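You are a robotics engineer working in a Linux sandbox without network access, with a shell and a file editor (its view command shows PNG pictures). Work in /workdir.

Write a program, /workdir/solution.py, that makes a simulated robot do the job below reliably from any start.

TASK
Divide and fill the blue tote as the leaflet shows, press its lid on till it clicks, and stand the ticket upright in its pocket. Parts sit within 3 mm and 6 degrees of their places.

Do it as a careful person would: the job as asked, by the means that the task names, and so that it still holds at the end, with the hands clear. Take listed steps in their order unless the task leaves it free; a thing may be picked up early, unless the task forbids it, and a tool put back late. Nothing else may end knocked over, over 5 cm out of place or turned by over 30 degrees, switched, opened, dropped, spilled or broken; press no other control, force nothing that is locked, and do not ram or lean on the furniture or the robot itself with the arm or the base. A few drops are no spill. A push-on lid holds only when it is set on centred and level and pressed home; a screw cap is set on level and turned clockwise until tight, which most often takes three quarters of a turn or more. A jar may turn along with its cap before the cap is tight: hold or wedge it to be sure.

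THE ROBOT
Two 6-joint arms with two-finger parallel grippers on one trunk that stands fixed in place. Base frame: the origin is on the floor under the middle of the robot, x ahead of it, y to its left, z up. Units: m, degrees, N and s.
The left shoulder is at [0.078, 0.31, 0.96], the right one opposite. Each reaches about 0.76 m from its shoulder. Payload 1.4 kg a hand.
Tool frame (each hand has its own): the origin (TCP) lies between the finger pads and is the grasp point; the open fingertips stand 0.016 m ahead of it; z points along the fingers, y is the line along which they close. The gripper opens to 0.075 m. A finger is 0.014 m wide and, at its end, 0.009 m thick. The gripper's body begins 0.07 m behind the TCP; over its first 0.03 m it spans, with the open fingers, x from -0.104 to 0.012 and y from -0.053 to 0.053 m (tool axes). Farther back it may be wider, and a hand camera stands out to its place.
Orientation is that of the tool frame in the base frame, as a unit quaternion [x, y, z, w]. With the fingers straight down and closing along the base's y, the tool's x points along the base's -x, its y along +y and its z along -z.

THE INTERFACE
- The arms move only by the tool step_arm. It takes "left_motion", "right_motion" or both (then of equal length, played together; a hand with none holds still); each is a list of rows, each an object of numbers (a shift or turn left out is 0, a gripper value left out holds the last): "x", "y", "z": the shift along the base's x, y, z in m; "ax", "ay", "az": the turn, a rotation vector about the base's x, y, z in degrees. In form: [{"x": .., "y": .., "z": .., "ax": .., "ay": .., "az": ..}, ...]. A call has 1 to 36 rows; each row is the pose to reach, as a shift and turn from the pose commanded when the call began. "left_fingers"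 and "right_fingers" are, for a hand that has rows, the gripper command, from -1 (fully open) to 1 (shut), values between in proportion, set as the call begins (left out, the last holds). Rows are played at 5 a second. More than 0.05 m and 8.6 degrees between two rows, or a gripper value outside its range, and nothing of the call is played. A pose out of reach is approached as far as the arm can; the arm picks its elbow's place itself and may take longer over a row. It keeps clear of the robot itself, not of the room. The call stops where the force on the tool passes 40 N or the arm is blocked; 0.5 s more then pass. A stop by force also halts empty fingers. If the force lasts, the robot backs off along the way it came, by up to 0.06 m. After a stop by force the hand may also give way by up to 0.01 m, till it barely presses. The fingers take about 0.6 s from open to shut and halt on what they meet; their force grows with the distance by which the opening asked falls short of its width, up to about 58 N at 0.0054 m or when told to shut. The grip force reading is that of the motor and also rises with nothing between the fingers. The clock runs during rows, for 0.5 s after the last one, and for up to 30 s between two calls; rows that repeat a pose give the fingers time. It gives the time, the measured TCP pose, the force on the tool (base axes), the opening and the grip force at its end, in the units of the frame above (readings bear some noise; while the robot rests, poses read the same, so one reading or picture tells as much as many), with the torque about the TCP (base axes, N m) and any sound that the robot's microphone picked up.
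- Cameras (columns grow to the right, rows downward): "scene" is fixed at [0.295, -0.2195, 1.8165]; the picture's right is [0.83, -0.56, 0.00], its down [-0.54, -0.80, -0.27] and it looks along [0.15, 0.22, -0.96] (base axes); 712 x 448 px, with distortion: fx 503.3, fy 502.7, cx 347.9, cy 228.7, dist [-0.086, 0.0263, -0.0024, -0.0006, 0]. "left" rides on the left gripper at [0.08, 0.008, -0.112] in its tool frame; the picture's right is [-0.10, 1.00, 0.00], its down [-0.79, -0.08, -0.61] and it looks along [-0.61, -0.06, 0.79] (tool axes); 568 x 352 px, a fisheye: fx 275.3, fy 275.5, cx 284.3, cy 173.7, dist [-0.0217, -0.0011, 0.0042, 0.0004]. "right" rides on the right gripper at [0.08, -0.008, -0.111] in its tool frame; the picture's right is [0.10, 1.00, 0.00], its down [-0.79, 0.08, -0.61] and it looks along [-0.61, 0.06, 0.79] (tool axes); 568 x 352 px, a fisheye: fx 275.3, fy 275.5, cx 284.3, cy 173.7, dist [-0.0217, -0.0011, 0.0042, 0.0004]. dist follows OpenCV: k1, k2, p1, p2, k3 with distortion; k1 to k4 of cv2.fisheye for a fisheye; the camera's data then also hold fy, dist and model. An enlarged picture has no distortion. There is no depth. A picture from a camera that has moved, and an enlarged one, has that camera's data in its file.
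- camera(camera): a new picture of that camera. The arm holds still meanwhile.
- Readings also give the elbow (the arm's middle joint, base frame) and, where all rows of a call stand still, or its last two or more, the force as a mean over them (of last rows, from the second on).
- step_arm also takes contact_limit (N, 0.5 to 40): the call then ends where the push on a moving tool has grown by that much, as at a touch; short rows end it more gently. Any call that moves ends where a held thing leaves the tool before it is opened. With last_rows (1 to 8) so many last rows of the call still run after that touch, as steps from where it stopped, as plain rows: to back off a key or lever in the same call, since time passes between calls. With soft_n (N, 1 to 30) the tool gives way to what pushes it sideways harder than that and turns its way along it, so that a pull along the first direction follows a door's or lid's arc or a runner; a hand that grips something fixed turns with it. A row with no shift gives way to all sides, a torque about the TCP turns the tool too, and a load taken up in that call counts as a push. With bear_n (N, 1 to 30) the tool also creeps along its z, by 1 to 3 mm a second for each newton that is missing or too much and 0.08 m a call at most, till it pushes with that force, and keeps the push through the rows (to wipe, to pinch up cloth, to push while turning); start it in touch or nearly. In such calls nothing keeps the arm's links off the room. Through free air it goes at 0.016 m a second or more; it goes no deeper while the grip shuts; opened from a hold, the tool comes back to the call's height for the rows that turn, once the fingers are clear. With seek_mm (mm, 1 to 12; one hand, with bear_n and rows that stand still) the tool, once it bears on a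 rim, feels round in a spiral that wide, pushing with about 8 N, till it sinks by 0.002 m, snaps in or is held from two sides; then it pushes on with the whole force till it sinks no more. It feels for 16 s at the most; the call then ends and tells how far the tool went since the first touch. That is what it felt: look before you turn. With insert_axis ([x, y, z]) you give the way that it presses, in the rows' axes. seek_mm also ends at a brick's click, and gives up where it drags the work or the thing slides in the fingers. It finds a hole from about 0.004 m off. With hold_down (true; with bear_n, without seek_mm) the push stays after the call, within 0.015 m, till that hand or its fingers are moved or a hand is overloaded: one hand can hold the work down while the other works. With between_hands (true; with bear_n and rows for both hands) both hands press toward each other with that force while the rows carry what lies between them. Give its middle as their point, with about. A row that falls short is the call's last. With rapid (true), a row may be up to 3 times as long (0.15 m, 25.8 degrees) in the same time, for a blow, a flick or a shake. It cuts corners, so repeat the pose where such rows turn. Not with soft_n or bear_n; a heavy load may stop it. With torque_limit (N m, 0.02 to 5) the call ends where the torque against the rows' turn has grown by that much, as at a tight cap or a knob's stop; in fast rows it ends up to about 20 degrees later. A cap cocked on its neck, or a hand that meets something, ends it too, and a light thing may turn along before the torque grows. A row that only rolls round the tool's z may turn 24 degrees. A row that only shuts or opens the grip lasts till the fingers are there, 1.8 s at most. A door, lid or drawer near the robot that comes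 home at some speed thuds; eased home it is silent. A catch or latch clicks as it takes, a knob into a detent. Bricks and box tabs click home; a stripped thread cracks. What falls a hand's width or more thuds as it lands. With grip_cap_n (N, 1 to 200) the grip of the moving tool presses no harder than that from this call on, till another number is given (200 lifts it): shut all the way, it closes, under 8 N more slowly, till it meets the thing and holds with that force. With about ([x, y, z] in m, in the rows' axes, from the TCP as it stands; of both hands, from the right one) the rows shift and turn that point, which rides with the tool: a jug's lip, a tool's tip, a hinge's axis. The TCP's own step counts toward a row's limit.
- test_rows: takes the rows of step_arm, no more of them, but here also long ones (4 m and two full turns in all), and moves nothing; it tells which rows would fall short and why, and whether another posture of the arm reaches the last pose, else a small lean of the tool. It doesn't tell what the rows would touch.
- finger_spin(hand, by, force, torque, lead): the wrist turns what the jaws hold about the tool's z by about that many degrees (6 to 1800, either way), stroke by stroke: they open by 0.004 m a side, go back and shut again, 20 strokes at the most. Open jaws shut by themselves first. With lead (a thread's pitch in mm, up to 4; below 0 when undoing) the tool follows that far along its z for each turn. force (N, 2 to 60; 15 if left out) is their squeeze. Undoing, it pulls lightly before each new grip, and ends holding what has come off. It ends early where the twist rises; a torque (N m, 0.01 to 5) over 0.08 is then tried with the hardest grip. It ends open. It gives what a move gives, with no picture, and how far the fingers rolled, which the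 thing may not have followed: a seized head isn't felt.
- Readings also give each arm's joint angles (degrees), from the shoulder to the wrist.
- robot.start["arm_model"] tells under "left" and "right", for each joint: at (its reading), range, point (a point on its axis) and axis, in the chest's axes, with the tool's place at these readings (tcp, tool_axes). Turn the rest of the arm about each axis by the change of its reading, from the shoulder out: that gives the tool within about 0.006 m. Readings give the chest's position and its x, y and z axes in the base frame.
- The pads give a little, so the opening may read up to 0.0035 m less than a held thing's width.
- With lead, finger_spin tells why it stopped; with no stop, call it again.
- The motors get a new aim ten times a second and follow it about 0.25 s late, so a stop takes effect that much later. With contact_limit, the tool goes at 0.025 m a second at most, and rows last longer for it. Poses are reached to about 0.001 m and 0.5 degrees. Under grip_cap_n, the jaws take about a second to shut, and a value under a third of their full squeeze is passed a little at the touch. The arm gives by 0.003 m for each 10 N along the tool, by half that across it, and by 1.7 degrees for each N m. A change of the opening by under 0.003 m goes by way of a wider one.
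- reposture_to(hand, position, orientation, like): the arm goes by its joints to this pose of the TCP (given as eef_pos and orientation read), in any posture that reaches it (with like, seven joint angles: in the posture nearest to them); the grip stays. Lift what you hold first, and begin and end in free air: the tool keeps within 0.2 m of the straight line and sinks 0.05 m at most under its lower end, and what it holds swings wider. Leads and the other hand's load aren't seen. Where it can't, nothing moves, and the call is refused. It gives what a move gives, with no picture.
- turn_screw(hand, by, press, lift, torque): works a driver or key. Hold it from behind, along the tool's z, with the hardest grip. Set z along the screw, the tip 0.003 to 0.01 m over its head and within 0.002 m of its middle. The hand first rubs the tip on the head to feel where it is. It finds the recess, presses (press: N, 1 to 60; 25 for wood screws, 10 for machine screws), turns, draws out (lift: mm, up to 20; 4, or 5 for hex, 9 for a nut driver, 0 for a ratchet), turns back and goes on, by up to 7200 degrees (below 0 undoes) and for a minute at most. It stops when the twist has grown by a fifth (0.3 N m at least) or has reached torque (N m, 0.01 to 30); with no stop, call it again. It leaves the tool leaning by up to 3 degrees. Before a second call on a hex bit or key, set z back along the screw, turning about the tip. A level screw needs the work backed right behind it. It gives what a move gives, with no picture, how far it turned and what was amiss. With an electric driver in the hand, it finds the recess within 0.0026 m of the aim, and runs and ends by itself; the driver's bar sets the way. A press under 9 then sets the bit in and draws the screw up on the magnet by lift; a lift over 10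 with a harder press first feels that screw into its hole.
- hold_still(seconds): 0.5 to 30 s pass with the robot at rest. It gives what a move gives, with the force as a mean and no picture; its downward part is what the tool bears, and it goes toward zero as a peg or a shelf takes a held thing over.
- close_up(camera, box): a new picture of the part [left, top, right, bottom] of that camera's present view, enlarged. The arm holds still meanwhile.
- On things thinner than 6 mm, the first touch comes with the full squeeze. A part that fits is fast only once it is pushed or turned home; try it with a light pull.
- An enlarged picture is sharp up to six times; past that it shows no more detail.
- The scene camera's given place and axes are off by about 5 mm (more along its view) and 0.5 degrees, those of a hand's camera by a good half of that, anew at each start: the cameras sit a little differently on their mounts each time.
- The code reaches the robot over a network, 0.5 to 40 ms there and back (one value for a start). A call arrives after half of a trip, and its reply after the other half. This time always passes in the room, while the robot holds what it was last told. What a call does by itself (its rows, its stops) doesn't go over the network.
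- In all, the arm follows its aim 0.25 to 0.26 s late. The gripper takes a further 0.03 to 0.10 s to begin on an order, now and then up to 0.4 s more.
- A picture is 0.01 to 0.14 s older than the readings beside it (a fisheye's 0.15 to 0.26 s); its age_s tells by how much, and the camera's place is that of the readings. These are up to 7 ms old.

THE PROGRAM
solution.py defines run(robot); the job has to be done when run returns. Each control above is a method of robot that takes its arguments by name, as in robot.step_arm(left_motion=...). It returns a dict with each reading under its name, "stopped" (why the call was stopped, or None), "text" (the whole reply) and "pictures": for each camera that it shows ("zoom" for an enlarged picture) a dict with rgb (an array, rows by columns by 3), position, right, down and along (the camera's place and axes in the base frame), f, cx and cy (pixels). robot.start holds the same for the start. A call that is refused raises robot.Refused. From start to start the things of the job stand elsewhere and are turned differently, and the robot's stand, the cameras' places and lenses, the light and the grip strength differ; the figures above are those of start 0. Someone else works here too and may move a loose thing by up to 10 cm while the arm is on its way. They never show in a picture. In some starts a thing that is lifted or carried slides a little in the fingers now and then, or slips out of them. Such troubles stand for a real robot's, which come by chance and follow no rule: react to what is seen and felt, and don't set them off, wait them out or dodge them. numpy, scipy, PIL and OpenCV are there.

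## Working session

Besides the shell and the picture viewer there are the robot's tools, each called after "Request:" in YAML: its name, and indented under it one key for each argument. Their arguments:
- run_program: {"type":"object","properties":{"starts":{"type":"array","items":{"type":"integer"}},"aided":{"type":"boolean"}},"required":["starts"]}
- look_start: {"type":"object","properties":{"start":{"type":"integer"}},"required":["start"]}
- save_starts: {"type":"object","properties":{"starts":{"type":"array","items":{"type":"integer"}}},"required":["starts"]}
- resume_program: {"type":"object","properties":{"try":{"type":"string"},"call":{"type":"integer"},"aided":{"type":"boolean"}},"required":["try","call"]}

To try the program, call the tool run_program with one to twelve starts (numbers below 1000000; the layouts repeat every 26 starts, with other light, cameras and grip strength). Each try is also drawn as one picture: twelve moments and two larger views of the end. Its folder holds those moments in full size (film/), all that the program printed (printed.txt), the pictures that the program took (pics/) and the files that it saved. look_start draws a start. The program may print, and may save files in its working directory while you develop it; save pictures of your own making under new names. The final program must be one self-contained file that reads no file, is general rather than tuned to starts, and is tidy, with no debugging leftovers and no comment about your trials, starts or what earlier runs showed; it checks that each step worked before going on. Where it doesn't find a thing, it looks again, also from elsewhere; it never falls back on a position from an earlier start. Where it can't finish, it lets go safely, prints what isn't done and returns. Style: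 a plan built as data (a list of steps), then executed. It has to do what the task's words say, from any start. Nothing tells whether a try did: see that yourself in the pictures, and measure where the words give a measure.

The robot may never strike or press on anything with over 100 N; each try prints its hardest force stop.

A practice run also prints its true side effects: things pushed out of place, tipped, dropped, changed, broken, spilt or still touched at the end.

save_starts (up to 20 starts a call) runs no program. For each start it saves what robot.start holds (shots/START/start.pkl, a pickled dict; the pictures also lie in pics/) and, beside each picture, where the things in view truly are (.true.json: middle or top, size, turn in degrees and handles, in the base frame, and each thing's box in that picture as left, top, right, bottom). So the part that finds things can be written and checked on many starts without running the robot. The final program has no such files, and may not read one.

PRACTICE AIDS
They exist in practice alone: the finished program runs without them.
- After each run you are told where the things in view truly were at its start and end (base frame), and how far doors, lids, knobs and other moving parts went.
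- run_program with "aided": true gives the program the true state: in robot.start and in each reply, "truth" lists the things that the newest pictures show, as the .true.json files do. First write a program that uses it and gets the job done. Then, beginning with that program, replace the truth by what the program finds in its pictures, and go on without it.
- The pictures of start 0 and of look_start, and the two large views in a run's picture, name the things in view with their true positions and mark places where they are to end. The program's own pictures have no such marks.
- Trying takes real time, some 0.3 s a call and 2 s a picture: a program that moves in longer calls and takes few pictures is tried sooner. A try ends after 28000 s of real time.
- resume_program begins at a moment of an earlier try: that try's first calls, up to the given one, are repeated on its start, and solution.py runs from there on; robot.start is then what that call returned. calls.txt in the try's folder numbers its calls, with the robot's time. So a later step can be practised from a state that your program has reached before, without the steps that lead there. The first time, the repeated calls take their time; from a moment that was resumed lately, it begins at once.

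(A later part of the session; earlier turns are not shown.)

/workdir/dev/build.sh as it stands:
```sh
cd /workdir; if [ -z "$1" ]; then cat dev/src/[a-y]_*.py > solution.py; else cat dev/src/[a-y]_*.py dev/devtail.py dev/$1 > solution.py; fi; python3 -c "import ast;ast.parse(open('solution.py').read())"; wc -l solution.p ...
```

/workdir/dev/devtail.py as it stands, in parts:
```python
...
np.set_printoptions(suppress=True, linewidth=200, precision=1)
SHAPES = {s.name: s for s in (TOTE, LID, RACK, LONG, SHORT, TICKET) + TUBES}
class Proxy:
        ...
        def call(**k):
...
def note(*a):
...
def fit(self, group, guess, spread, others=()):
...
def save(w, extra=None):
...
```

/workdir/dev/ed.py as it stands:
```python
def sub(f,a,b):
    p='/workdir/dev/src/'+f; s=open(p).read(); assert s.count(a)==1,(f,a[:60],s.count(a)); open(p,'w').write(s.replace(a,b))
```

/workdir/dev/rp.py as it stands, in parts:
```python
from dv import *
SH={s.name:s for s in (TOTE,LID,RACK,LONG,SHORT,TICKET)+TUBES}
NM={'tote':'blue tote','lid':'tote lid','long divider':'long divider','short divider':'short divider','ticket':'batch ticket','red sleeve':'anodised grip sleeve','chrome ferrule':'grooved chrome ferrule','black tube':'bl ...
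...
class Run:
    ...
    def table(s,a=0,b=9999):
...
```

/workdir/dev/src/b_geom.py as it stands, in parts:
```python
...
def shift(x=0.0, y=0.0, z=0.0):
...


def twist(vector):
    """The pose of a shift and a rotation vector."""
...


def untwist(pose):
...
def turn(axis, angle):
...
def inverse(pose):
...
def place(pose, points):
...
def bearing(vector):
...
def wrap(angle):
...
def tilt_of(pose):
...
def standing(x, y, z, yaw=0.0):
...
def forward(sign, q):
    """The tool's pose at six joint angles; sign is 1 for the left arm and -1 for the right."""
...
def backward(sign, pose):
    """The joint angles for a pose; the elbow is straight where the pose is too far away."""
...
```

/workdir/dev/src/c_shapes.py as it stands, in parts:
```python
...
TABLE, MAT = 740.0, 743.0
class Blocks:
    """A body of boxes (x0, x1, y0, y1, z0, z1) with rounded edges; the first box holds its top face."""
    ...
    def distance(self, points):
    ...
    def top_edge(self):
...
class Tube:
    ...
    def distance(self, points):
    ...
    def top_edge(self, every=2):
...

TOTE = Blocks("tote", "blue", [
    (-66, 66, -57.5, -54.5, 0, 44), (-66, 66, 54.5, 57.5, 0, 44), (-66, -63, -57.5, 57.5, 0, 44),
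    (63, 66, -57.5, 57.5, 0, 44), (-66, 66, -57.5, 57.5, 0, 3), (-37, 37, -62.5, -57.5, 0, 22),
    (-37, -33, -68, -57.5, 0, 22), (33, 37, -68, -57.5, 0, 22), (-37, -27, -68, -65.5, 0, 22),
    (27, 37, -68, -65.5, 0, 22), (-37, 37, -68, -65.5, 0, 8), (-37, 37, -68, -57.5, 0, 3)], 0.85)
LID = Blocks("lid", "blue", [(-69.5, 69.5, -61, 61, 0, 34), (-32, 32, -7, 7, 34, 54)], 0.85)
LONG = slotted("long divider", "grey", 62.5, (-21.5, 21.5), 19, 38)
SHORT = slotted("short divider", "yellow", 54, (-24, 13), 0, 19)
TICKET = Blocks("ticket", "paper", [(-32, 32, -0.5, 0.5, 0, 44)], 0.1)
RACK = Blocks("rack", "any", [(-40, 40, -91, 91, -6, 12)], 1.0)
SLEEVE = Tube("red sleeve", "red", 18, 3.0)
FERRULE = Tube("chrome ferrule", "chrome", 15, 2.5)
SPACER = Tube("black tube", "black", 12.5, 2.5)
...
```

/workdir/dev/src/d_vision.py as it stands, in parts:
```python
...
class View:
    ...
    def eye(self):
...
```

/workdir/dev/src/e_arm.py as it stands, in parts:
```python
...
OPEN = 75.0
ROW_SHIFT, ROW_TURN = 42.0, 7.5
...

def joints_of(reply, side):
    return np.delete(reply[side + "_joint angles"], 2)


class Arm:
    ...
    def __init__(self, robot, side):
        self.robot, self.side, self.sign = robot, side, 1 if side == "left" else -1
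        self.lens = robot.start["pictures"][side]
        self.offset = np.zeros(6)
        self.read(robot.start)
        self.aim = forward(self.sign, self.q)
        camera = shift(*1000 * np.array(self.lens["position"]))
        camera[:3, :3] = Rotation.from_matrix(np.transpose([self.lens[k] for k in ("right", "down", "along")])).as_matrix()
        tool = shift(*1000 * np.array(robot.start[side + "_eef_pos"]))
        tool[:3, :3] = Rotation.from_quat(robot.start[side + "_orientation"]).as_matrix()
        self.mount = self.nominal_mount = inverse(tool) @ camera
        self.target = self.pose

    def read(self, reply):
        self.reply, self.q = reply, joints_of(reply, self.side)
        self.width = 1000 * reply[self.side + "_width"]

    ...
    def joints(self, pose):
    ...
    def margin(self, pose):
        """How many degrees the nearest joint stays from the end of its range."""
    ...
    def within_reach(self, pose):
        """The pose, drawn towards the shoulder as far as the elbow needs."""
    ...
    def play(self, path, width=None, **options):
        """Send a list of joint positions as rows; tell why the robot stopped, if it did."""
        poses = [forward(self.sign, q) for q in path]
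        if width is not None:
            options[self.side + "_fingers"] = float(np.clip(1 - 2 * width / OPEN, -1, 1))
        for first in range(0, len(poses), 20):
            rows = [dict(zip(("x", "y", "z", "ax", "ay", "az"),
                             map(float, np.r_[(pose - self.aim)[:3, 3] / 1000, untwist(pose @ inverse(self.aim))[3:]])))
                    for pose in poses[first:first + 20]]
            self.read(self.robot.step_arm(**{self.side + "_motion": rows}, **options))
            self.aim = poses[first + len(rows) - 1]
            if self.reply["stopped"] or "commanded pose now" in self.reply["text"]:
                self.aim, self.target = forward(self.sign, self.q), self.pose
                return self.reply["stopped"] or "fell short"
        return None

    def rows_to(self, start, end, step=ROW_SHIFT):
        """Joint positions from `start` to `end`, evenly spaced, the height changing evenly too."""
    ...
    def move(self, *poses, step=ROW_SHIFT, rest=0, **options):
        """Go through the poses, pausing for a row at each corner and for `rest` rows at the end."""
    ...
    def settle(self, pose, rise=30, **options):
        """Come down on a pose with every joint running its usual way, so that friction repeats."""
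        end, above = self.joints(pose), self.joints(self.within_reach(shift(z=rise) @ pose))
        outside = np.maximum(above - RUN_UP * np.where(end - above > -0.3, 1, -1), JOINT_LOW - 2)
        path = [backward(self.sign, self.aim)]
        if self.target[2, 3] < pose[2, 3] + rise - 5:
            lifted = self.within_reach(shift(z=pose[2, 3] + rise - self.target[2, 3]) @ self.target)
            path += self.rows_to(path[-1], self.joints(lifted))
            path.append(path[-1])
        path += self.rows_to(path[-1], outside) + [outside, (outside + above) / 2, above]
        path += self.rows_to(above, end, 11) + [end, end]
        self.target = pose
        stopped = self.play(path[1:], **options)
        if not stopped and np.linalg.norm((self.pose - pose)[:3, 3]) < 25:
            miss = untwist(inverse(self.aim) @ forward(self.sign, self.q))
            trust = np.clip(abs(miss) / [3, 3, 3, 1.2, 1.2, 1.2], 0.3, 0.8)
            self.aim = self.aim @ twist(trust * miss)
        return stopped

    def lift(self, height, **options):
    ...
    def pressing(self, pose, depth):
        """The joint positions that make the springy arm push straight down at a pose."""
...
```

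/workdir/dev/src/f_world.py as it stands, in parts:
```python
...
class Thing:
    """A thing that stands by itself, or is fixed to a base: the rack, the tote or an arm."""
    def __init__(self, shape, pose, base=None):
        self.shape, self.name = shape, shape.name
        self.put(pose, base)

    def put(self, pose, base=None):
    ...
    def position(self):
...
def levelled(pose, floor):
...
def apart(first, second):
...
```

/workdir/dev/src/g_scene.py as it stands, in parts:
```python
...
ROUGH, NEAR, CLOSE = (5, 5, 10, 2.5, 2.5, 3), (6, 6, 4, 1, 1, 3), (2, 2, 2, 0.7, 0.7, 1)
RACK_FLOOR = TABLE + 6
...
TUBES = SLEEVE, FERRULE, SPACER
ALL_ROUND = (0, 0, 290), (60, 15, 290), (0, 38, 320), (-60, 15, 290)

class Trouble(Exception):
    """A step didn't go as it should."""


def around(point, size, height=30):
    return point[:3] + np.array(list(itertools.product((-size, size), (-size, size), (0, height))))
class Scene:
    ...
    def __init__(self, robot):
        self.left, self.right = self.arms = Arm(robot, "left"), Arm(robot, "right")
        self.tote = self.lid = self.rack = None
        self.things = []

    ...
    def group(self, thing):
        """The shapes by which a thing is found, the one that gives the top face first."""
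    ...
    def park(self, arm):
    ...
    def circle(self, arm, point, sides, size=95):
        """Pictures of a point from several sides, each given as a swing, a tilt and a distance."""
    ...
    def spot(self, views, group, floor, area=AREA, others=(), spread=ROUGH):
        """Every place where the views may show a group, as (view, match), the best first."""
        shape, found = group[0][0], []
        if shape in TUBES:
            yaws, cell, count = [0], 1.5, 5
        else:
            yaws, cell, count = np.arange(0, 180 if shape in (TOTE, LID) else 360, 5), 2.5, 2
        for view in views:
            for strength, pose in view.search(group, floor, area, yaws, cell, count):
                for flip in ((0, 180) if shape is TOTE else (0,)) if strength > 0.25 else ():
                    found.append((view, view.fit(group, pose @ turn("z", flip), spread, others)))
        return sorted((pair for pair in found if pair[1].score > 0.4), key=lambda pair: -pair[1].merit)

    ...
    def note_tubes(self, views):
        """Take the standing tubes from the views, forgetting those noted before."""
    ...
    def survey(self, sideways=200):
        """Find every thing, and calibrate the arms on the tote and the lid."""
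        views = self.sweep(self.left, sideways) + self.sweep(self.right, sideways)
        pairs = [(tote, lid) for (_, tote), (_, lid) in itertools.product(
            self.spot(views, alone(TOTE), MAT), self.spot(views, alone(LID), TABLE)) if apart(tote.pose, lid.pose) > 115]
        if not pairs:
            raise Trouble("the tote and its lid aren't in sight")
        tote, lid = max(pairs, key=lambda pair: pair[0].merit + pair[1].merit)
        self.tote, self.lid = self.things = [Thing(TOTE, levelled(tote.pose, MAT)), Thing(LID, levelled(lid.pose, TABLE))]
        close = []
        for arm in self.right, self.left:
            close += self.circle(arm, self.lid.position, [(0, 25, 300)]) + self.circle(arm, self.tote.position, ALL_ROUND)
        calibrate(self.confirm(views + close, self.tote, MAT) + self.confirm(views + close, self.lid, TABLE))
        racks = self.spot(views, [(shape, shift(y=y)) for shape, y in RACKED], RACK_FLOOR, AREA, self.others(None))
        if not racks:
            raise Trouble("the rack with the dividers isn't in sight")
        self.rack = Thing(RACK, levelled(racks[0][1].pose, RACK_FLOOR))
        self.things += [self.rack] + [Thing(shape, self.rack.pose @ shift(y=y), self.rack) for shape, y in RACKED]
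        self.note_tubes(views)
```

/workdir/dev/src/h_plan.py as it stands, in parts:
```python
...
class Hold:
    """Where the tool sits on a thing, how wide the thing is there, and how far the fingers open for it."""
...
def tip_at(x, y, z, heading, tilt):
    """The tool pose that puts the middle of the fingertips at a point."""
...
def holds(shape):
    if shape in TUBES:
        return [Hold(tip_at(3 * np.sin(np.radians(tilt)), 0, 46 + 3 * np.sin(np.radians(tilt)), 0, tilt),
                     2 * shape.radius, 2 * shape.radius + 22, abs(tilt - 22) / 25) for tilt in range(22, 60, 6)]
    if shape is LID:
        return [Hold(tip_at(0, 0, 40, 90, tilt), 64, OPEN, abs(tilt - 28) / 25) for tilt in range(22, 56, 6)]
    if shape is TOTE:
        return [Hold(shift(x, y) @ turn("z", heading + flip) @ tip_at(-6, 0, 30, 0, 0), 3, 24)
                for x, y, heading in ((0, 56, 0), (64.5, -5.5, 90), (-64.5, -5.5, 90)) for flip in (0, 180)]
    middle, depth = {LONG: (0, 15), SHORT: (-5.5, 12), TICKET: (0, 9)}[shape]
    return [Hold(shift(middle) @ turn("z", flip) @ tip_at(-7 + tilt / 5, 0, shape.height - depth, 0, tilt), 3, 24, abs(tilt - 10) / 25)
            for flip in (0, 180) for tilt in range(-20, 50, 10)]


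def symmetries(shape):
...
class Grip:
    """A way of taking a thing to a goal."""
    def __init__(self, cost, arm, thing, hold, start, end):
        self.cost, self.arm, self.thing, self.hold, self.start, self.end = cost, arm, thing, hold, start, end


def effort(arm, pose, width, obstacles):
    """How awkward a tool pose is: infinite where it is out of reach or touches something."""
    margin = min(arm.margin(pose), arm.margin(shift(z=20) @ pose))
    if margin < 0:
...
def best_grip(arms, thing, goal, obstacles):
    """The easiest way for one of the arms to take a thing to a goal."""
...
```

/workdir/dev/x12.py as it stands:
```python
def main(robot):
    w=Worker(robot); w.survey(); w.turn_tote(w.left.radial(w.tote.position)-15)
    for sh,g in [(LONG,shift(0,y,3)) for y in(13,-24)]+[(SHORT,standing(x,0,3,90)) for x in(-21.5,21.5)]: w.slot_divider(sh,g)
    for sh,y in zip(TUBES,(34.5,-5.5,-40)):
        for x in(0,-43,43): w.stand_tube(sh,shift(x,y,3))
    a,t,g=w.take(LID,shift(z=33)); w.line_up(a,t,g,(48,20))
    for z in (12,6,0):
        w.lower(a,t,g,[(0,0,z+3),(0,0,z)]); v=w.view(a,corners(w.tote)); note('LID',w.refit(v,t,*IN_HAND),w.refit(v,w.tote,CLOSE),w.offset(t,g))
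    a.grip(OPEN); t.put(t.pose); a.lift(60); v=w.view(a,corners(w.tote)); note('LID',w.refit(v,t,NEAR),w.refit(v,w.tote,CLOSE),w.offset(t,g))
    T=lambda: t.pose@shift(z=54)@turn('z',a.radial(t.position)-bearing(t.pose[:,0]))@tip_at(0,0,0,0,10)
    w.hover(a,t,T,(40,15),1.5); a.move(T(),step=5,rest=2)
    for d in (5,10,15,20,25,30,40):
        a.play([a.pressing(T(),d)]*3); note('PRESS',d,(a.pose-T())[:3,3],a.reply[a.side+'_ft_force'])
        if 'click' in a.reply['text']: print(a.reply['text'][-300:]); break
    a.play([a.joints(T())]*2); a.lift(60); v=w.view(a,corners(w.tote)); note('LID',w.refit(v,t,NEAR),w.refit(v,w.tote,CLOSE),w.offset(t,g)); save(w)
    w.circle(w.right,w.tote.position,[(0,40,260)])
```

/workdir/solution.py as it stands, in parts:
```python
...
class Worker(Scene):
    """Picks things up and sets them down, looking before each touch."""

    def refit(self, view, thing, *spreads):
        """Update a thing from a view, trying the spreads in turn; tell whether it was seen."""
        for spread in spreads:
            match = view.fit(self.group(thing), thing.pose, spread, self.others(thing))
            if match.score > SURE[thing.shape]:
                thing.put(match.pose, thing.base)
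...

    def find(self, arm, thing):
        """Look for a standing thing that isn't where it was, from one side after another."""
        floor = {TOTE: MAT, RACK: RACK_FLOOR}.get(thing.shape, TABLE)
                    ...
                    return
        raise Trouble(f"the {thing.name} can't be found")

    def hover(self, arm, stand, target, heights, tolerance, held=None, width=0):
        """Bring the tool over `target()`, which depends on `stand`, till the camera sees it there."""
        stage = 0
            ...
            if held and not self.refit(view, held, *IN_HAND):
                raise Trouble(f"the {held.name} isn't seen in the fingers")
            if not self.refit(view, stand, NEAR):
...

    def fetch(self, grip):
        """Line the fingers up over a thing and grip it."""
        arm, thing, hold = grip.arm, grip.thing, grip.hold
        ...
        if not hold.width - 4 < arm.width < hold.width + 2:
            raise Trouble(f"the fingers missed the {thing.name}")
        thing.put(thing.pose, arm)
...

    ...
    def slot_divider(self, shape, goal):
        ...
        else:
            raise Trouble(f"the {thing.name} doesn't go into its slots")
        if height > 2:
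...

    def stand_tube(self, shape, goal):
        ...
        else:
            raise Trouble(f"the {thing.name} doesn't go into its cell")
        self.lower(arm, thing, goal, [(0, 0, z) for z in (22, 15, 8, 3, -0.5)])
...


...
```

```bash
cd /workdir/dev; cp -r src src_v1; cat > a.py <<'E'
from ed import sub
# shapes
sub('c_shapes.py','''TOTE = Blocks("tote", "blue", [
    (-66, 66, -57.5, -54.5, 0, 44), (-66, 66, 54.5, 57.5, 0, 44), (-66, -63, -57.5, 57.5, 0, 44),
    (63, 66, -57.5, 57.5, 0, 44), (-66, 66, -57.5, 57.5, 0, 3), (-37, 37, -62.5, -57.5, 0, 22),
    (-37, -33, -68, -57.5, 0, 22), (33, 37, -68, -57.5, 0, 22), (-37, -27, -68, -65.5, 0, 22),
    (27, 37, -68, -65.5, 0, 22), (-37, 37, -68, -65.5, 0, 8), (-37, 37, -68, -57.5, 0, 3)], 0.85)
LID = Blocks("lid", "blue", [(-69.5, 69.5, -61, 61, 0, 34), (-32, 32, -7, 7, 34, 54)], 0.85)
''','''POCKET = [(-37, 37, -62.5, -57.5, 0, 22), (-37, -33, -68, -57.5, 0, 22), (33, 37, -68, -57.5, 0, 22),
          (-37, -27, -68, -65.5, 0, 22), (27, 37, -68, -65.5, 0, 22), (-37, 37, -68, -65.5, 0, 8),
          (-37, 37, -68, -57.5, 0, 4)]
TOTE = Blocks("tote", "blue", [(-66, 66, -57.5, -54.5, 0, 44), (-66, 66, 54.5, 57.5, 0, 44), (-66, -63, -57.5, 57.5, 0, 44),
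                               (63, 66, -57.5, 57.5, 0, 44), (-66, 66, -57.5, 57.5, 0, 4)] + POCKET, 0.85)
LID = Blocks("lid", "blue", [(-69.5, 69.5, -61, 61, 0, 34), (-32, 32, -7, 7, 34, 54)], 0.85)
CLOSED = Blocks("closed tote", "blue", [(-69.5, 69.5, -61, 61, 38, 72), (-32, 32, -7, 7, 72, 92),
                                        (-66, 66, -57.5, 57.5, 0, 38)] + POCKET, 0.85)
''')
# arm
sub('e_arm.py','''def joints_of(reply, side):
    return np.delete(reply[side + "_joint angles"], 2)

''','''class Trouble(Exception):
    """A step didn't go as it should."""

''')
sub('e_arm.py','''self.reply, self.q = reply, joints_of(reply, self.side)
''','''self.reply, self.q = reply, np.delete(reply[self.side + "_joint angles"], 2)
        self.heard += str(reply.get("heard", ""))
''')
sub('e_arm.py','''self.offset = np.zeros(6)
''','''self.offset, self.heard = np.zeros(6), ""
''')
sub('e_arm.py','''"""Send a list of joint positions as rows; tell why the robot stopped, if it did."""''','''"""Send a list of joint positions as rows; tell whether they were all played."""''')
sub('e_arm.py','''                return self.reply["stopped"] or "fell short"
        return None
''','''                if self.reply["stopped"]:
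                    raise Trouble(f"the {self.side} arm stopped: {self.reply['stopped']}")
                return False
        return True
''')
sub('e_arm.py','''        stopped = self.play(path[1:], **options)
        if not stopped and np.linalg.norm((self.pose - pose)[:3, 3]) < 25:
            miss''','''        if self.play(path[1:], **options) and np.linalg.norm((self.pose - pose)[:3, 3]) < 25:
            note("miss", self.q - end, end - above)
            miss''')
sub('e_arm.py','''            self.aim = self.aim @ twist(trust * miss)
        return stopped
''','''            self.aim = self.aim @ twist(trust * miss)
''')
sub('g_scene.py','''class Trouble(Exception):
    """A step didn't go as it should."""


''','')
sub('g_scene.py','''(0, 180) if shape is TOTE else (0,)) if''','''(0, 180) if shape in (TOTE, CLOSED) else (0,)) if''')
sub('g_scene.py','''180 if shape in (TOTE, LID) else 360''','''180 if shape in (TOTE, LID, CLOSED) else 360''')
sub('g_scene.py','''        self.note_tubes(views)''','''        self.rack_home = self.rack.pose
        self.note_tubes(views)
''')
sub('g_scene.py','''self.tote = self.lid = self.rack = None''','''self.tote = self.lid = self.rack = self.rack_home = None''')
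sub('f_world.py','''        self.shape, self.name = shape, shape.name
''','''        self.shape, self.name = shape, shape.name
        self.in_place, self.tries = False, 0
''')
sub('h_plan.py','''        return [Hold(tip_at(0, 0, 40, 90, tilt), 64, OPEN, abs(tilt - 28) / 25) for tilt in range(22, 56, 6)]
''','''        return [Hold(tip_at(0, 0, 40, heading, tilt), width, min(width + 22, OPEN), cost + abs(tilt - 28) / 25)
                for heading, width, cost in ((90, 64, 0), (0, 14, 2)) for tilt in range(22, 56, 6)]
''')
sub('h_plan.py','''    return [Hold(shift(middle) @ turn("z", flip) @ tip_at(-7 + tilt / 5, 0, shape.height - depth, 0, tilt), 3, 24, abs(tilt - 10) / 25)
            for flip in (0, 180) for tilt in range(-20, 50, 10)]''','''    return [Hold(shift(middle) @ turn("z", flip) @ tip_at(-7 + tilt / 5, 0, shape.height - depth, 0, tilt),
                 2 * shape.high[0, 1], 24, abs(tilt - 10) / 25) for flip in (0, 180) for tilt in range(-20, 50, 10)]''')
E
python3 a.py
cat > src/i_work.py <<'E'


# ---------------------------------------------------------------- handling things

SURE = {TOTE: 0.6, CLOSED: 0.5, LID: 0.6, RACK: 0.45, LONG: 0.5, SHORT: 0.5, TICKET: 0.35, SLEEVE: 0.35, FERRULE: 0.35, SPACER: 0.35}
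IN_HAND = (2, 1, 2, 1, 2, 1), (5, 2, 6, 2, 8, 2)


def corners(thing, margin=14):
    shape = thing.shape
    low, high = ([-shape.radius] * 2 + [0], [shape.radius] * 2 + [60]) if shape in TUBES else (shape.low.min(0), shape.high.max(0))
    return place(thing.pose, list(itertools.product(*zip(np.subtract(low, margin), np.add(high, margin)))))


class Worker(Scene):
    """Picks things up and sets them down, looking before each touch."""
    grip = None

    def refit(self, view, thing, *spreads):
        """Update a thing from a view, trying the spreads in turn; tell whether it was seen."""
        for spread in spreads:
            match = view.fit(self.group(thing), thing.pose, spread, self.others(thing))
            if match.score > SURE[thing.shape]:
                thing.put(match.pose, thing.base)
                return True
        return False

    def find(self, arm, thing):
        """Look for a standing thing that isn't where it was, from one side after another."""
        floor = MAT if thing is self.tote else RACK_FLOOR if thing is self.rack else TABLE
        apart_from = [other for other in self.things if other is not thing and other.base is None]
        for side in ALL_ROUND:
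            views = self.circle(arm, thing.position, [side], 170)
            area = thing.position[:2] + [[-200], [200]]
            for _, match in self.spot(views, self.group(thing), floor, area, [(other.shape, other.pose) for other in apart_from]):
                if match.score > max(SURE[thing.shape], 0.45) + 0.05 and all(apart(match.pose, other.pose) > 25 for other in apart_from):
                    same = min(symmetries(thing.shape), key=lambda way: abs(untwist(inverse(thing.pose) @ match.pose @ way)[5]))
                    note("FOUND", thing.name, untwist(inverse(thing.pose) @ match.pose @ same))
                    thing.put(match.pose @ same if thing is self.tote else levelled(match.pose @ same, floor))
                    return
        raise Trouble(f"the {thing.name} can't be found")

    def hover(self, arm, stand, target, heights, tolerance, held=None, width=None, rise=35):
        """Bring the tool over `target()`, which depends on `stand`, till the camera sees it there."""
        stage = 0
        for _ in range(8):
            lift = shift(z=heights[stage])
            arm.settle(arm.within_reach(lift @ target()), rise, width=width if stage or held else 0)
            view = self.view(arm, np.vstack([corners(thing) for thing in (stand, held) if thing]))
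            if held and not self.refit(view, held, *IN_HAND):
                raise Trouble(f"the {held.name} isn't seen in the fingers")
            if not self.refit(view, stand, NEAR):
                self.find(arm, stand)
                stage = 0
                continue
            point = held.local if held else shift(z=16)
            error = untwist(inverse(arm.within_reach(lift @ target()) @ point) @ arm.pose @ point)
            off = apart(arm.within_reach(lift @ target()) @ point, arm.pose @ point)
            note("hover", stand.name, error)
            if stage and off < tolerance and np.abs(error[3:]).max() < 1.5 * tolerance:
                return
            stage = int(off < 15)
        if not stage or off > 2 * tolerance + 1:
            raise Trouble(f"the hand doesn't come to rest over the {stand.name}")

    def fetch(self, grip):
        """Line the fingers up over a thing and grip it."""
        arm, thing, hold = grip.arm, grip.thing, grip.hold
        thing.put(thing.pose @ grip.start, thing.base)
        self.call(arm)
        planned = thing.pose
        self.hover(arm, thing.base or thing, lambda: thing.pose @ hold.pose, (60, 28), 2.0, width=hold.opening)
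        if apart(thing.pose, planned) > 25:
            raise Trouble(f"the {thing.name} has been moved")
        arm.move(thing.pose @ hold.pose, step=10, rest=2)
        note("down", untwist(inverse(arm.target) @ arm.pose))
        arm.grip(0)
        note("width", arm.width)
        if not grip.is_firm():
            arm.grip(hold.opening)
            arm.lift(70)
            raise Trouble(f"the fingers missed the {thing.name}")
        thing.put(thing.pose, arm)
        thing.local[1, 3] = 0 if thing is not self.tote else thing.local[1, 3]
        self.grip = grip

    def release(self, gap, base=None):
        arm, thing = self.grip.arm, self.grip.thing
        self.grip = None
        thing.put(thing.pose, base)
        arm.grip(min(arm.width + gap, OPEN))
        arm.lift(70)

    def take(self, shape, goal):
        """Pick up the handiest thing of a shape, unless one is held; return the arm, the thing and its goal."""
        if not self.grip:
            loose = [thing for thing in self.things if thing.shape is shape and not thing.in_place]
            loose = [thing for thing in loose if thing.base is self.tote] or loose
            grips = [best_grip(self.arms, thing, self.tote.pose @ goal, self.others(thing)) for thing in loose]
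            grip = min(grips, key=lambda grip: grip.cost)
            if grip.cost == np.inf:
                self.relay(min(loose, key=lambda thing: thing.position[0]), goal)
                return self.take(shape, goal)
            note("TAKE", shape.name, grip.arm.side, round(180 - tilt_of(grip.hold.pose)), round(grip.cost, 1))
            racked = grip.thing.base is self.rack
            self.fetch(grip)
            if racked:
                self.draw_rack()
            grip.arm.lift(85)
        return self.grip.arm, self.grip.thing, goal @ self.grip.end

    def draw_rack(self):
        """Draw the rack a little nearer by the gripped divider, if the next one is hard to reach."""
        arm, rack, home = self.grip.arm, self.rack, self.rack_home
        parts = [part for part in self.things if part.base is rack and part.shape is not TICKET]
        if not parts:
            return
        part = min(parts, key=lambda part: part.local[1, 3])
        radial = arm.radial(home[:, 3])
        sense = np.sign(wrap(bearing(home[:, 1]) - radial))
        places = [rack.pose] + [shift(*-way * turn("z", radial)[:3, 0]) @ home @ turn("z", sense * angle)
                                for way, angle in ((12, 8), (20, 13), (30, 17))]
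        costs = [min(hold.cost + effort(arm, pose @ part.local @ hold.pose, hold.opening, []) for hold in holds(part.shape))
                 for pose in places]
        choice = int(np.argmin(np.maximum(costs, 2.4)))
        if choice:
            note("DRAW", costs)
            in_hand = inverse(arm.pose) @ rack.pose
            arm.move(shift(z=-2) @ levelled(places[choice], rack.position[2]) @ inverse(levelled(rack.pose, rack.position[2])) @ arm.target,
                     step=5, rest=2)
            note("DRAW", untwist(inverse(places[choice]) @ arm.pose @ in_hand))
            rack.put(levelled(arm.pose @ in_hand, RACK_FLOOR))

    def relay(self, thing, goal, later=()):
        """Set a thing that no grip takes to its goal on the nearest free spot from which one does."""
        others = self.others(thing)
        standing_about = np.array([other.position for other in self.things if other.base is None])
        spots = [standing(x, y, TABLE, bearing(thing.pose[:, 0]))
                 for x in np.arange(self.tote.position[0], min(thing.position[0], standing_about[:, 0].max()), 20)
                 for y in np.arange(standing_about[:, 1].min(), standing_about[:, 1].max(), 20)]
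        rim = thing.shape.top_edge()[0] * [1, 1, 0.2]
        for spot in sorted(spots, key=lambda spot: apart(spot, thing.pose))[:300]:
            room = min(shape.distance(place(inverse(pose) @ spot, rim)).min() for shape, pose in others)
            if room > 25 and (thing is self.lid or apart(spot, self.tote.pose) > 160):
                grip = best_grip(self.arms, thing, spot, others)
                if grip.cost < np.inf and best_grip(self.arms, Thing(thing.shape, spot), self.tote.pose @ goal, others + list(later)).cost < 5.5:
                    note("RELAY", thing.name, thing.position, spot[:3, 3], grip.arm.side, round(180 - tilt_of(grip.hold.pose)))
                    self.fetch(grip)
                    grip.arm.lift(85)
                    return self.set_down(spot @ grip.end)
        raise Trouble(f"the {thing.name} is out of reach")

    def set_down(self, spot):
        """Stand the held thing on the table."""
        arm, thing = self.grip.arm, self.grip.thing
        arm.settle(shift(z=40) @ spot @ inverse(thing.local), 45)
        self.refit(self.view(arm, corners(thing)), thing, *IN_HAND)
        arm.settle(shift(z=20) @ spot @ inverse(thing.local), 30)
        arm.move(shift(z=-3) @ spot @ inverse(thing.local), step=7, rest=2)
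        self.release(18)
        thing.put(levelled(thing.pose, TABLE))

    def offset(self, thing, goal):
        return untwist(inverse(self.tote.pose @ goal) @ thing.pose)

    def line_up(self, goal, heights, tolerance=1.0, rise=35):
        arm, thing = self.grip.arm, self.grip.thing
        self.hover(arm, self.tote, lambda: self.tote.pose @ goal @ inverse(thing.local), heights, tolerance, thing, rise=rise)

    def lower(self, goal, path):
        """Lower the held thing along (x, y, z) steps from its goal; tell the height that it got to."""
        arm, thing = self.grip.arm, self.grip.thing
        poses = [self.tote.pose @ goal @ shift(*step) @ inverse(thing.local) for step in path]
        arm.target = poses[-1]
        arm.play([arm.joints(pose) for pose in poses + poses[-1:] * 2])
        note("lower", path[-1][2], self.offset(thing, goal), arm.reply[arm.side + "_ft_force"])
        return self.offset(thing, goal)[2]

    def slide_in(self, mouth, bias, heights, rise=35):
        """A plate comes down a little to one end of its slot and slides along till that end drops in too."""
        outward = (inverse(self.tote.pose @ mouth) @ turn("z", self.grip.arm.radial(self.tote.position)))[:2, :2]
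        along, inward = np.array([np.sign(outward[0] @ [1, -1]), 0]), np.array([0, -outward[1, 0]])
        slide = (-1.2, 0, 5), (-1.2, 0.5, 0.5), (0.3, 1, -0.5), (1.8, 1, -1.5), (1.8, 0.5, -5), (0.6, 0, -8)
        self.line_up(mouth @ shift(*(bias - 1.2) * along), heights, rise=rise)
        return self.lower(mouth, [(*(bias + x) * along + y * inward, z) for x, y, z in slide])
E
cat > src/j_job.py <<'E'


# ---------------------------------------------------------------- the steps of the job

BIASES = 0, -0.6, 0.6, -1.2, 1.2, 0
FLOOR, RIB_TOP = 4.0, 41.0
LID_PLACE = shift(z=38)
TICKET_PLACE = shift(0, -64, FLOOR)
POCKET_MOUTH = shift(0, -64, 22) @ turn("x", 10)


class Packer(Worker):
    """Each step does its part of the job and checks it, or raises Trouble."""

    def face_tote(self):
        """Turn the empty tote on its spot till the left hand can put in all that the rack holds."""
        arm, tote = self.left, self.tote

        def cost(yaw):
            pose = standing(*tote.position, yaw)
            goals = {SHORT: standing(0, 0, FLOOR, 90), TICKET: shift(y=-30) @ POCKET_MOUTH}
            return abs(wrap(yaw - bearing(tote.pose[:, 0]))) / 180 + sum(
                min(best_grip([arm], Thing(shape, part.pose), pose @ goals[shape], []).cost, 9)
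                for part in self.things if (shape := part.shape) in goals)

        yaw = min(arm.radial(tote.position) + np.array([-15, 165]), key=cost)
        note("YAW", bearing(tote.pose[:, 0]), yaw, [cost(y) for y in arm.radial(tote.position) + np.array([-15, 165])])
        for _ in range(5):
            angle = wrap(yaw - bearing(tote.pose[:, 0]))
            if abs(angle) < 12:
                return
            self.turn_tote(arm, angle)
        raise Trouble("the tote doesn't turn")

    def turn_tote(self, arm, angle):
        """Turn the tote by its wall, as far towards the angle as the wrist goes."""
        tote = self.tote

        def sweep(hold):
            poses = [levelled(tote.pose, tote.position[2]) @ turn("z", part) @ hold.pose
                     for part in np.linspace(0, angle, int(abs(angle) / 6) + 2)]
            return list(itertools.takewhile(lambda pose: min(arm.margin(pose), arm.margin(shift(z=25) @ pose)) > 3, poses))

        hold = max(holds(TOTE), key=lambda hold: len(sweep(hold)) - effort(arm, tote.pose @ hold.pose, hold.opening, self.others(tote)))
        self.fetch(Grip(0, arm, tote, hold, np.eye(4), np.eye(4)))
        poses = sweep(hold)
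        arm.lift(20)
        arm.play([arm.joints(shift(z=24) @ pose) for pose in poses])
        arm.move(shift(z=-3) @ poses[-1], step=9, rest=2)
        self.release(14)
        if not self.refit(self.view(arm, corners(tote)), tote, ROUGH):
            self.find(arm, tote)

    def ready_lid(self):
        """Bring the lid nearer now if the filled tote would stand in the hand's way."""
        filled = [(Blocks("filled tote", "any", [(-62, 62, -54, 54, 0, 64)], 0), self.tote.pose)]
        others = [(shape, pose) for shape, pose in self.others(self.lid) if shape not in TUBES]
        if best_grip(self.arms, self.lid, self.tote.pose @ LID_PLACE, others + filled).cost == np.inf:
            self.relay(self.lid, LID_PLACE, filled)

    def inspect(self, arm, thing, goal, spread):
        """Look at a thing that was put into the tote; return its offset from its goal."""
        view = self.view(arm, corners(self.tote))
        thing.put(self.tote.pose @ goal, self.tote)
        seen = self.refit(view, self.tote, NEAR), self.refit(view, thing, spread)
        note("PLACED", thing.name, seen, place(inverse(self.tote.pose), thing.position), self.offset(thing, goal))
        return self.offset(thing, goal)

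    def slot_divider(self, shape, goal):
        arm, thing, goal = self.take(shape, goal)
        for bias in BIASES:
            if self.slide_in(goal @ shift(z=RIB_TOP - FLOOR), bias, (24, 11)) < -1.5:
                height = self.lower(goal, [(0, 0, z) for z in (23, 17, 11, 5, -1, -3)])
                if height < 9:
                    break
            arm.lift(54 - self.offset(thing, goal)[2])
        else:
            raise Trouble(f"the {thing.name} doesn't go into its slots")
        if height > 1:
            self.lower(goal, [(0, 0, -4 - height)])
        self.release(8, self.tote)
        self.inspect(arm, thing, goal, (0.7, 0.7, 4, 2, 3, 0.5))
        thing.put(self.tote.pose @ goal, self.tote)
        thing.in_place = True

    def stand_tube(self, shape, goal):
        arm, thing, goal = self.take(shape, goal)
        for _ in range(5):
            self.line_up(goal, (74, 49))
            if self.lower(goal, [(0, 0, z) for z in (42, 35, 28)]) < 33.5:
                break
            arm.lift(30)
        else:
            raise Trouble(f"the {thing.name} doesn't go into its cell")
        self.lower(goal, [(0, 0, z) for z in (21, 14, 7, 2, -1.5)])
        self.release(9, self.tote)
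        off = np.hypot(*self.inspect(arm, thing, goal, (3, 3, 0.5, 0.3, 0.3, 0.01))[:2])
        thing.tries += 1
        if shape is not SLEEVE and off > 2.0 + 0.3 * thing.tries:
            raise Trouble(f"the {thing.name} stands {off:.1f} mm off its place")
        thing.in_place = True

    def close_tote(self):
        """Set the lid on, then press on the middle of its handle till it snaps."""
        arm, lid, goal = self.take(LID, LID_PLACE)
        for _ in range(5):
            self.line_up(goal, (43, 15))
            if self.lower(goal, [(0, 0, z) for z in (10, 7, 4, 1, -3)]) < 3.5:
                break
            arm.lift(25)
        else:
            raise Trouble("the lid doesn't go over the rim")
        self.release(20, self.tote)
        self.inspect(arm, lid, goal, NEAR)
        self.tote.shape = CLOSED
        self.things = [thing for thing in self.things if thing.base is not self.tote]

        def handle():
            return shift(*place(self.tote.pose, [0, 0, 92])) @ tip_at(0, 0, 0, arm.radial(self.tote.position), 10)

        self.hover(arm, self.tote, handle, (40, 15), 1.5, width=0)
        arm.move(handle(), step=5, rest=2)
        for depth in range(20, 100, 10):
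            snapped = "snap" in arm.heard
            arm.play([arm.pressing(handle(), depth)] * 3)
            note("press", depth, (arm.pose - handle())[:3, 3], arm.reply[arm.side + "_ft_force"])
            if snapped:
                break
        arm.play([arm.joints(handle())] * 2)
        arm.lift(60)
        if "snap" not in arm.heard:
            raise Trouble("the lid didn't click")

    def pocket_ticket(self):
        """The lid leaves no room for a finger: the ticket starts in leaning outward and drops the rest."""
        arm, ticket, _ = self.take(TICKET, shift(y=-30) @ POCKET_MOUTH)
        for bias in BIASES:
            if self.slide_in(POCKET_MOUTH, bias, (58, 11), 48) < -3:
                break
            arm.lift(30)
        else:
            raise Trouble("the ticket doesn't go into the pocket")
        self.lower(POCKET_MOUTH, [(0, -1, -11)])
        self.view(arm, corners(ticket, 30))
        arm.grip(6)
        self.view(arm, corners(ticket, 30))
        self.release(0, self.tote)
        self.inspect(arm, ticket, TICKET_PLACE, (1, 1.5, 4, 5, 2, 1))
E
cat > x13.py <<'E'
LOUD=('TROUBLE','YAW','PLACED','lower','press','TAKE','width','FOUND','RELAY')
def main(robot):
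    w=Packer(robot); w.survey(); w.face_tote(); w.ready_lid(); w.close_tote(); save(w); w.pocket_ticket()
    w.park(w.left); w.circle(w.right,w.tote.position,[(0,40,260)]); w.park(w.right)
E
cat > a.py <<'E'
from ed import sub
sub('h_plan.py','''= cost, arm, thing, hold, start, end
''','''= cost, arm, thing, hold, start, end

    def is_firm(self):
        """Whether the opening suits the thing; the pads give too much to tell for the ticket."""
        return max(self.hold.width - 4, self.hold.width / 2 - 0.8) < self.arm.width < self.hold.width + 2
''')
E
python3 a.py; sed -i 's/SHAPES = {s.name: s for s in (TOTE, LID,/SHAPES = {s.name: s for s in (TOTE, CLOSED, LID,/' devtail.py; sed -i 's/SH={s.name:s for s in (TOTE,LID,/SH={s.name:s for s in (TOTE,CLOSED,LID,/' rp.py; cat core.py; sh build.sh x13.py
```

```text
import glob,pickle,sys
for f in sorted(glob.glob('/workdir/dev/src/[a-y]_*.py')): exec(compile(open(f).read(),f,'exec'))
np.set_printoptions(suppress=True,linewidth=200,precision=2)
1255 solution.py
```

Request:
run_program:
  starts: [14,0]
  aided: true

```text
start 14: the program ran to its end; ended at 163 s after 81 calls; force stops 0; side effects: pt lid is still touched; picture: runs/020_start14/film.png
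truly, at the start (base frame, m): blue tote middle [0.372, -0.007, 0.765], turned 89.0 degrees; long divider middle [0.372, 0.239, 0.765], turned -87.0 degrees; short divider middle [0.448, 0.243, 0.765], turned -87.0 degrees; long divider middle [0.41, 0.241, 0.765], turned -87.0 degrees; short divider middle [0.486, 0.245, 0.765], turned -87.0 degrees; blacked spacer tube middle [0.311, 0.14, 0.77], turned -178.0 degrees; blacked spacer tube middle [0.364, -0.26, 0.77], turned 132.0 degrees; blacked spacer tube middle [0.569, -0.312, 0.77], turned 119.0 degrees; grooved chrome ferrule middle [0.657, -0.237, 0.77], turned -59.0 degrees; grooved chrome ferrule middle [0.305, -0.162, 0.77], turned 143.0 degrees; grooved chrome ferrule middle [0.438, -0.3, 0.77], turned 68.0 degrees; anodised grip sleeve middle [0.481, -0.363, 0.77], turned -178.0 degrees; anodised grip sleeve middle [0.537, -0.14, 0.77], turned 5.0 degrees; anodised grip sleeve middle [0.366, -0.17, 0.77], turned 155.0 degrees; batch ticket middle [0.334, 0.238, 0.768], turned -87.0 degrees; tote lid middle [0.544, -0.01, 0.767], turned -90.0 degrees
truly, at the end (base frame, m): blue tote middle [0.361, -0.009, 0.765], turned -58.0 degrees; long divider middle [0.372, 0.239, 0.765], turned -87.0 degrees; short divider middle [0.448, 0.243, 0.765], turned -87.0 degrees; long divider middle [0.41, 0.241, 0.765], turned -87.0 degrees; short divider middle [0.486, 0.245, 0.765], turned -87.0 degrees; blacked spacer tube middle [0.311, 0.14, 0.77], turned -178.0 degrees; blacked spacer tube middle [0.364, -0.26, 0.77], turned 132.0 degrees; blacked spacer tube middle [0.569, -0.312, 0.77], turned 119.0 degrees; grooved chrome ferrule middle [0.657, -0.237, 0.77], turned -59.0 degrees; grooved chrome ferrule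 middle [0.305, -0.162, 0.77], turned 143.0 degrees; grooved chrome ferrule middle [0.438, -0.3, 0.77], turned 68.0 degrees; anodised grip sleeve middle [0.481, -0.363, 0.77], turned -178.0 degrees; anodised grip sleeve middle [0.537, -0.14, 0.77], turned 5.0 degrees; anodised grip sleeve middle [0.366, -0.17, 0.77], turned 155.0 degrees; batch ticket middle [0.334, 0.238, 0.768], turned -87.0 degrees; tote lid middle [0.366, -0.006, 0.808], turned -58.0 degrees
#33 YAW 88.48732597133217 -60.58164199030969 [np.float64(9.977925392080452), np.float64(10.311468230171522)]
#40 width 2.3
#47 TAKE lid right 28 2.5
#58 width 63.2
#66 lower -3 [-0.2  0.8  0.3 -0.1 -0.  -0.1] [0.5, -0.1, 2.8]
#69 PLACED lid (False, True) [ 0.7  0.9 38. ] [ 0.7  0.9 -0.  -0.7  0.  -0. ]
#77 press 20 [-0.6 -0.3  1. ] [-0.2, -0.5, 10.8]
#78 press 30 [-1.   0.4  0.3] [-0.6, -0.7, 14.2]
  #79 None ['heard: snap']
#79 press 40 [-1.7  0.7 -0.7] [-0.7, -0.8, 16.8]
#80 press 50 [-1.7 -0.3 -1.8] [-1.7, -1.9, 19.9]
Traceback (most recent call last):
  File "solution.py", line 1209, in call
    r = getattr(self.robot, name)(**k); self.n += 1
Refused: row 1 steps farther than a row can; nothing moved
calls 80 time 162.7

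start 0: the program ran to its end; ended at 202 s after 103 calls; force stops 0; side effects: pt lid is still touched; picture: runs/020_start0/film.png
truly, at the start (base frame, m): blue tote middle [0.452, -0.001, 0.765], turned 16.0 degrees; long divider middle [0.475, 0.221, 0.765], turned -76.0 degrees; short divider middle [0.549, 0.238, 0.765], turned -76.0 degrees; long divider middle [0.512, 0.23, 0.765], turned -76.0 degrees; short divider middle [0.586, 0.247, 0.765], turned -76.0 degrees; blacked spacer tube middle [0.526, 0.116, 0.77], turned -104.0 degrees; blacked spacer tube middle [0.527, -0.427, 0.77], turned 141.0 degrees; blacked spacer tube middle [0.522, -0.165, 0.77], turned -121.0 degrees; grooved chrome ferrule middle [0.469, -0.13, 0.77], turned -27.0 degrees; grooved chrome ferrule middle [0.469, -0.22, 0.77], turned 127.0 degrees; grooved chrome ferrule middle [0.589, -0.254, 0.77], turned -9.0 degrees; anodised grip sleeve middle [0.596, -0.377, 0.77], turned 52.0 degrees; anodised grip sleeve middle [0.396, 0.128, 0.77], turned 105.0 degrees; anodised grip sleeve middle [0.445, -0.35, 0.77], turned 115.0 degrees; batch ticket middle [0.439, 0.212, 0.768], turned -76.0 degrees; tote lid middle [0.653, -0.009, 0.767], turned -92.0 degrees
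truly, at the end (base frame, m): blue tote middle [0.44, -0.004, 0.765], turned -51.0 degrees; long divider middle [0.475, 0.221, 0.765], turned -76.0 degrees; short divider middle [0.549, 0.238, 0.765], turned -76.0 degrees; long divider middle [0.512, 0.23, 0.765], turned -76.0 degrees; short divider middle [0.586, 0.247, 0.765], turned -76.0 degrees; blacked spacer tube middle [0.526, 0.116, 0.77], turned -104.0 degrees; blacked spacer tube middle [0.527, -0.427, 0.77], turned 141.0 degrees; blacked spacer tube middle [0.522, -0.165, 0.77], turned -121.0 degrees; grooved chrome ferrule middle [0.469, -0.13, 0.77], turned -27.0 degrees; grooved chrome ferrule middle [0.469, -0.22, 0.77], turned 127.0 degrees; grooved chrome ferrule middle [0.589, -0.254, 0.77], turned -9.0 degrees; anodised grip sleeve middle [0.596, -0.377, 0.77], turned 52.0 degrees; anodised grip sleeve middle [0.396, 0.128, 0.77], turned 105.0 degrees; anodised grip sleeve middle [0.445, -0.35, 0.77], turned 115.0 degrees; batch ticket middle [0.439, 0.212, 0.768], turned -76.0 degrees; tote lid middle [0.444, 0.0, 0.808], turned -51.0 degrees
#33 YAW 13.950939297069322 -52.7617162457218 [np.float64(10.491476992764994), np.float64(18.172564912434527)]
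#39 width 2.4
#45 RELAY lid [658.  -25.1 739.9] [648.9 -61.9 740. ] right 46
#56 width 62.9
#63 TAKE lid right 40 3.0
#71 width 63.0
#85 lower -3 [ 0.1  1.1 -0.3  0.1 -0.5 -0.2] [-1.1, -0.1, 2.0]
#88 PLACED lid (False, True) [ 3.6  1.5 38. ] [ 3.6  1.5 -0.  -0.   0.6  0.3]
#96 press 20 [0.2 0.  0.9] [2.0, 1.1, 3.6]
#97 press 30 [-0.5  0.2  0.5] [4.4, 2.1, 8.0]
#98 press 40 [-0.6 -0.5 -0.9] [1.7, 0.8, 9.4]
#99 press 50 [-1.1  0.1 -1.4] [3.3, 1.8, 13.5]
#100 press 60 [-0.9 -0.8 -1.9] [-1.8, -1.4, 14.0]
  #101 None ['heard: snap']
#101 press 70 [-1.3 -0.7 -3.6] [1.2, 0.9, 16.2]
#102 press 80 [-1.6  0.1 -4.4] [0.5, 1.2, 18.7]
Traceback (most recent call last):
  File "solution.py", line 1209, in call
    r = getattr(self.robot, name)(**k); self.n += 1
Refused: row 1 steps farther than a row can; nothing moved
calls 102 time 201.9
```

```bash
cd /workdir/dev; cat > a.py <<'E'
from ed import sub
sub('e_arm.py','''        poses = [forward(self.sign, q) for q in path]
        if width''','''        poses = [forward(self.sign, q) for start, end in zip([backward(self.sign, self.aim)] + path, path)
                 for q in self.rows_to(start, end, ROW_SHIFT + 5)]
        if width''')
sub('j_job.py','''        self.inspect(arm, lid, goal, NEAR)
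''','')
sub('j_job.py','range(20, 100, 10)','range(30, 140, 12)')
sub('j_job.py','''            if snapped:
''','''            if snapped or arm.reply[arm.side + "_ft_force"][2] > 30:
''')
E
python3 a.py; sh build.sh x13.py
```

```text
1255 solution.py
```

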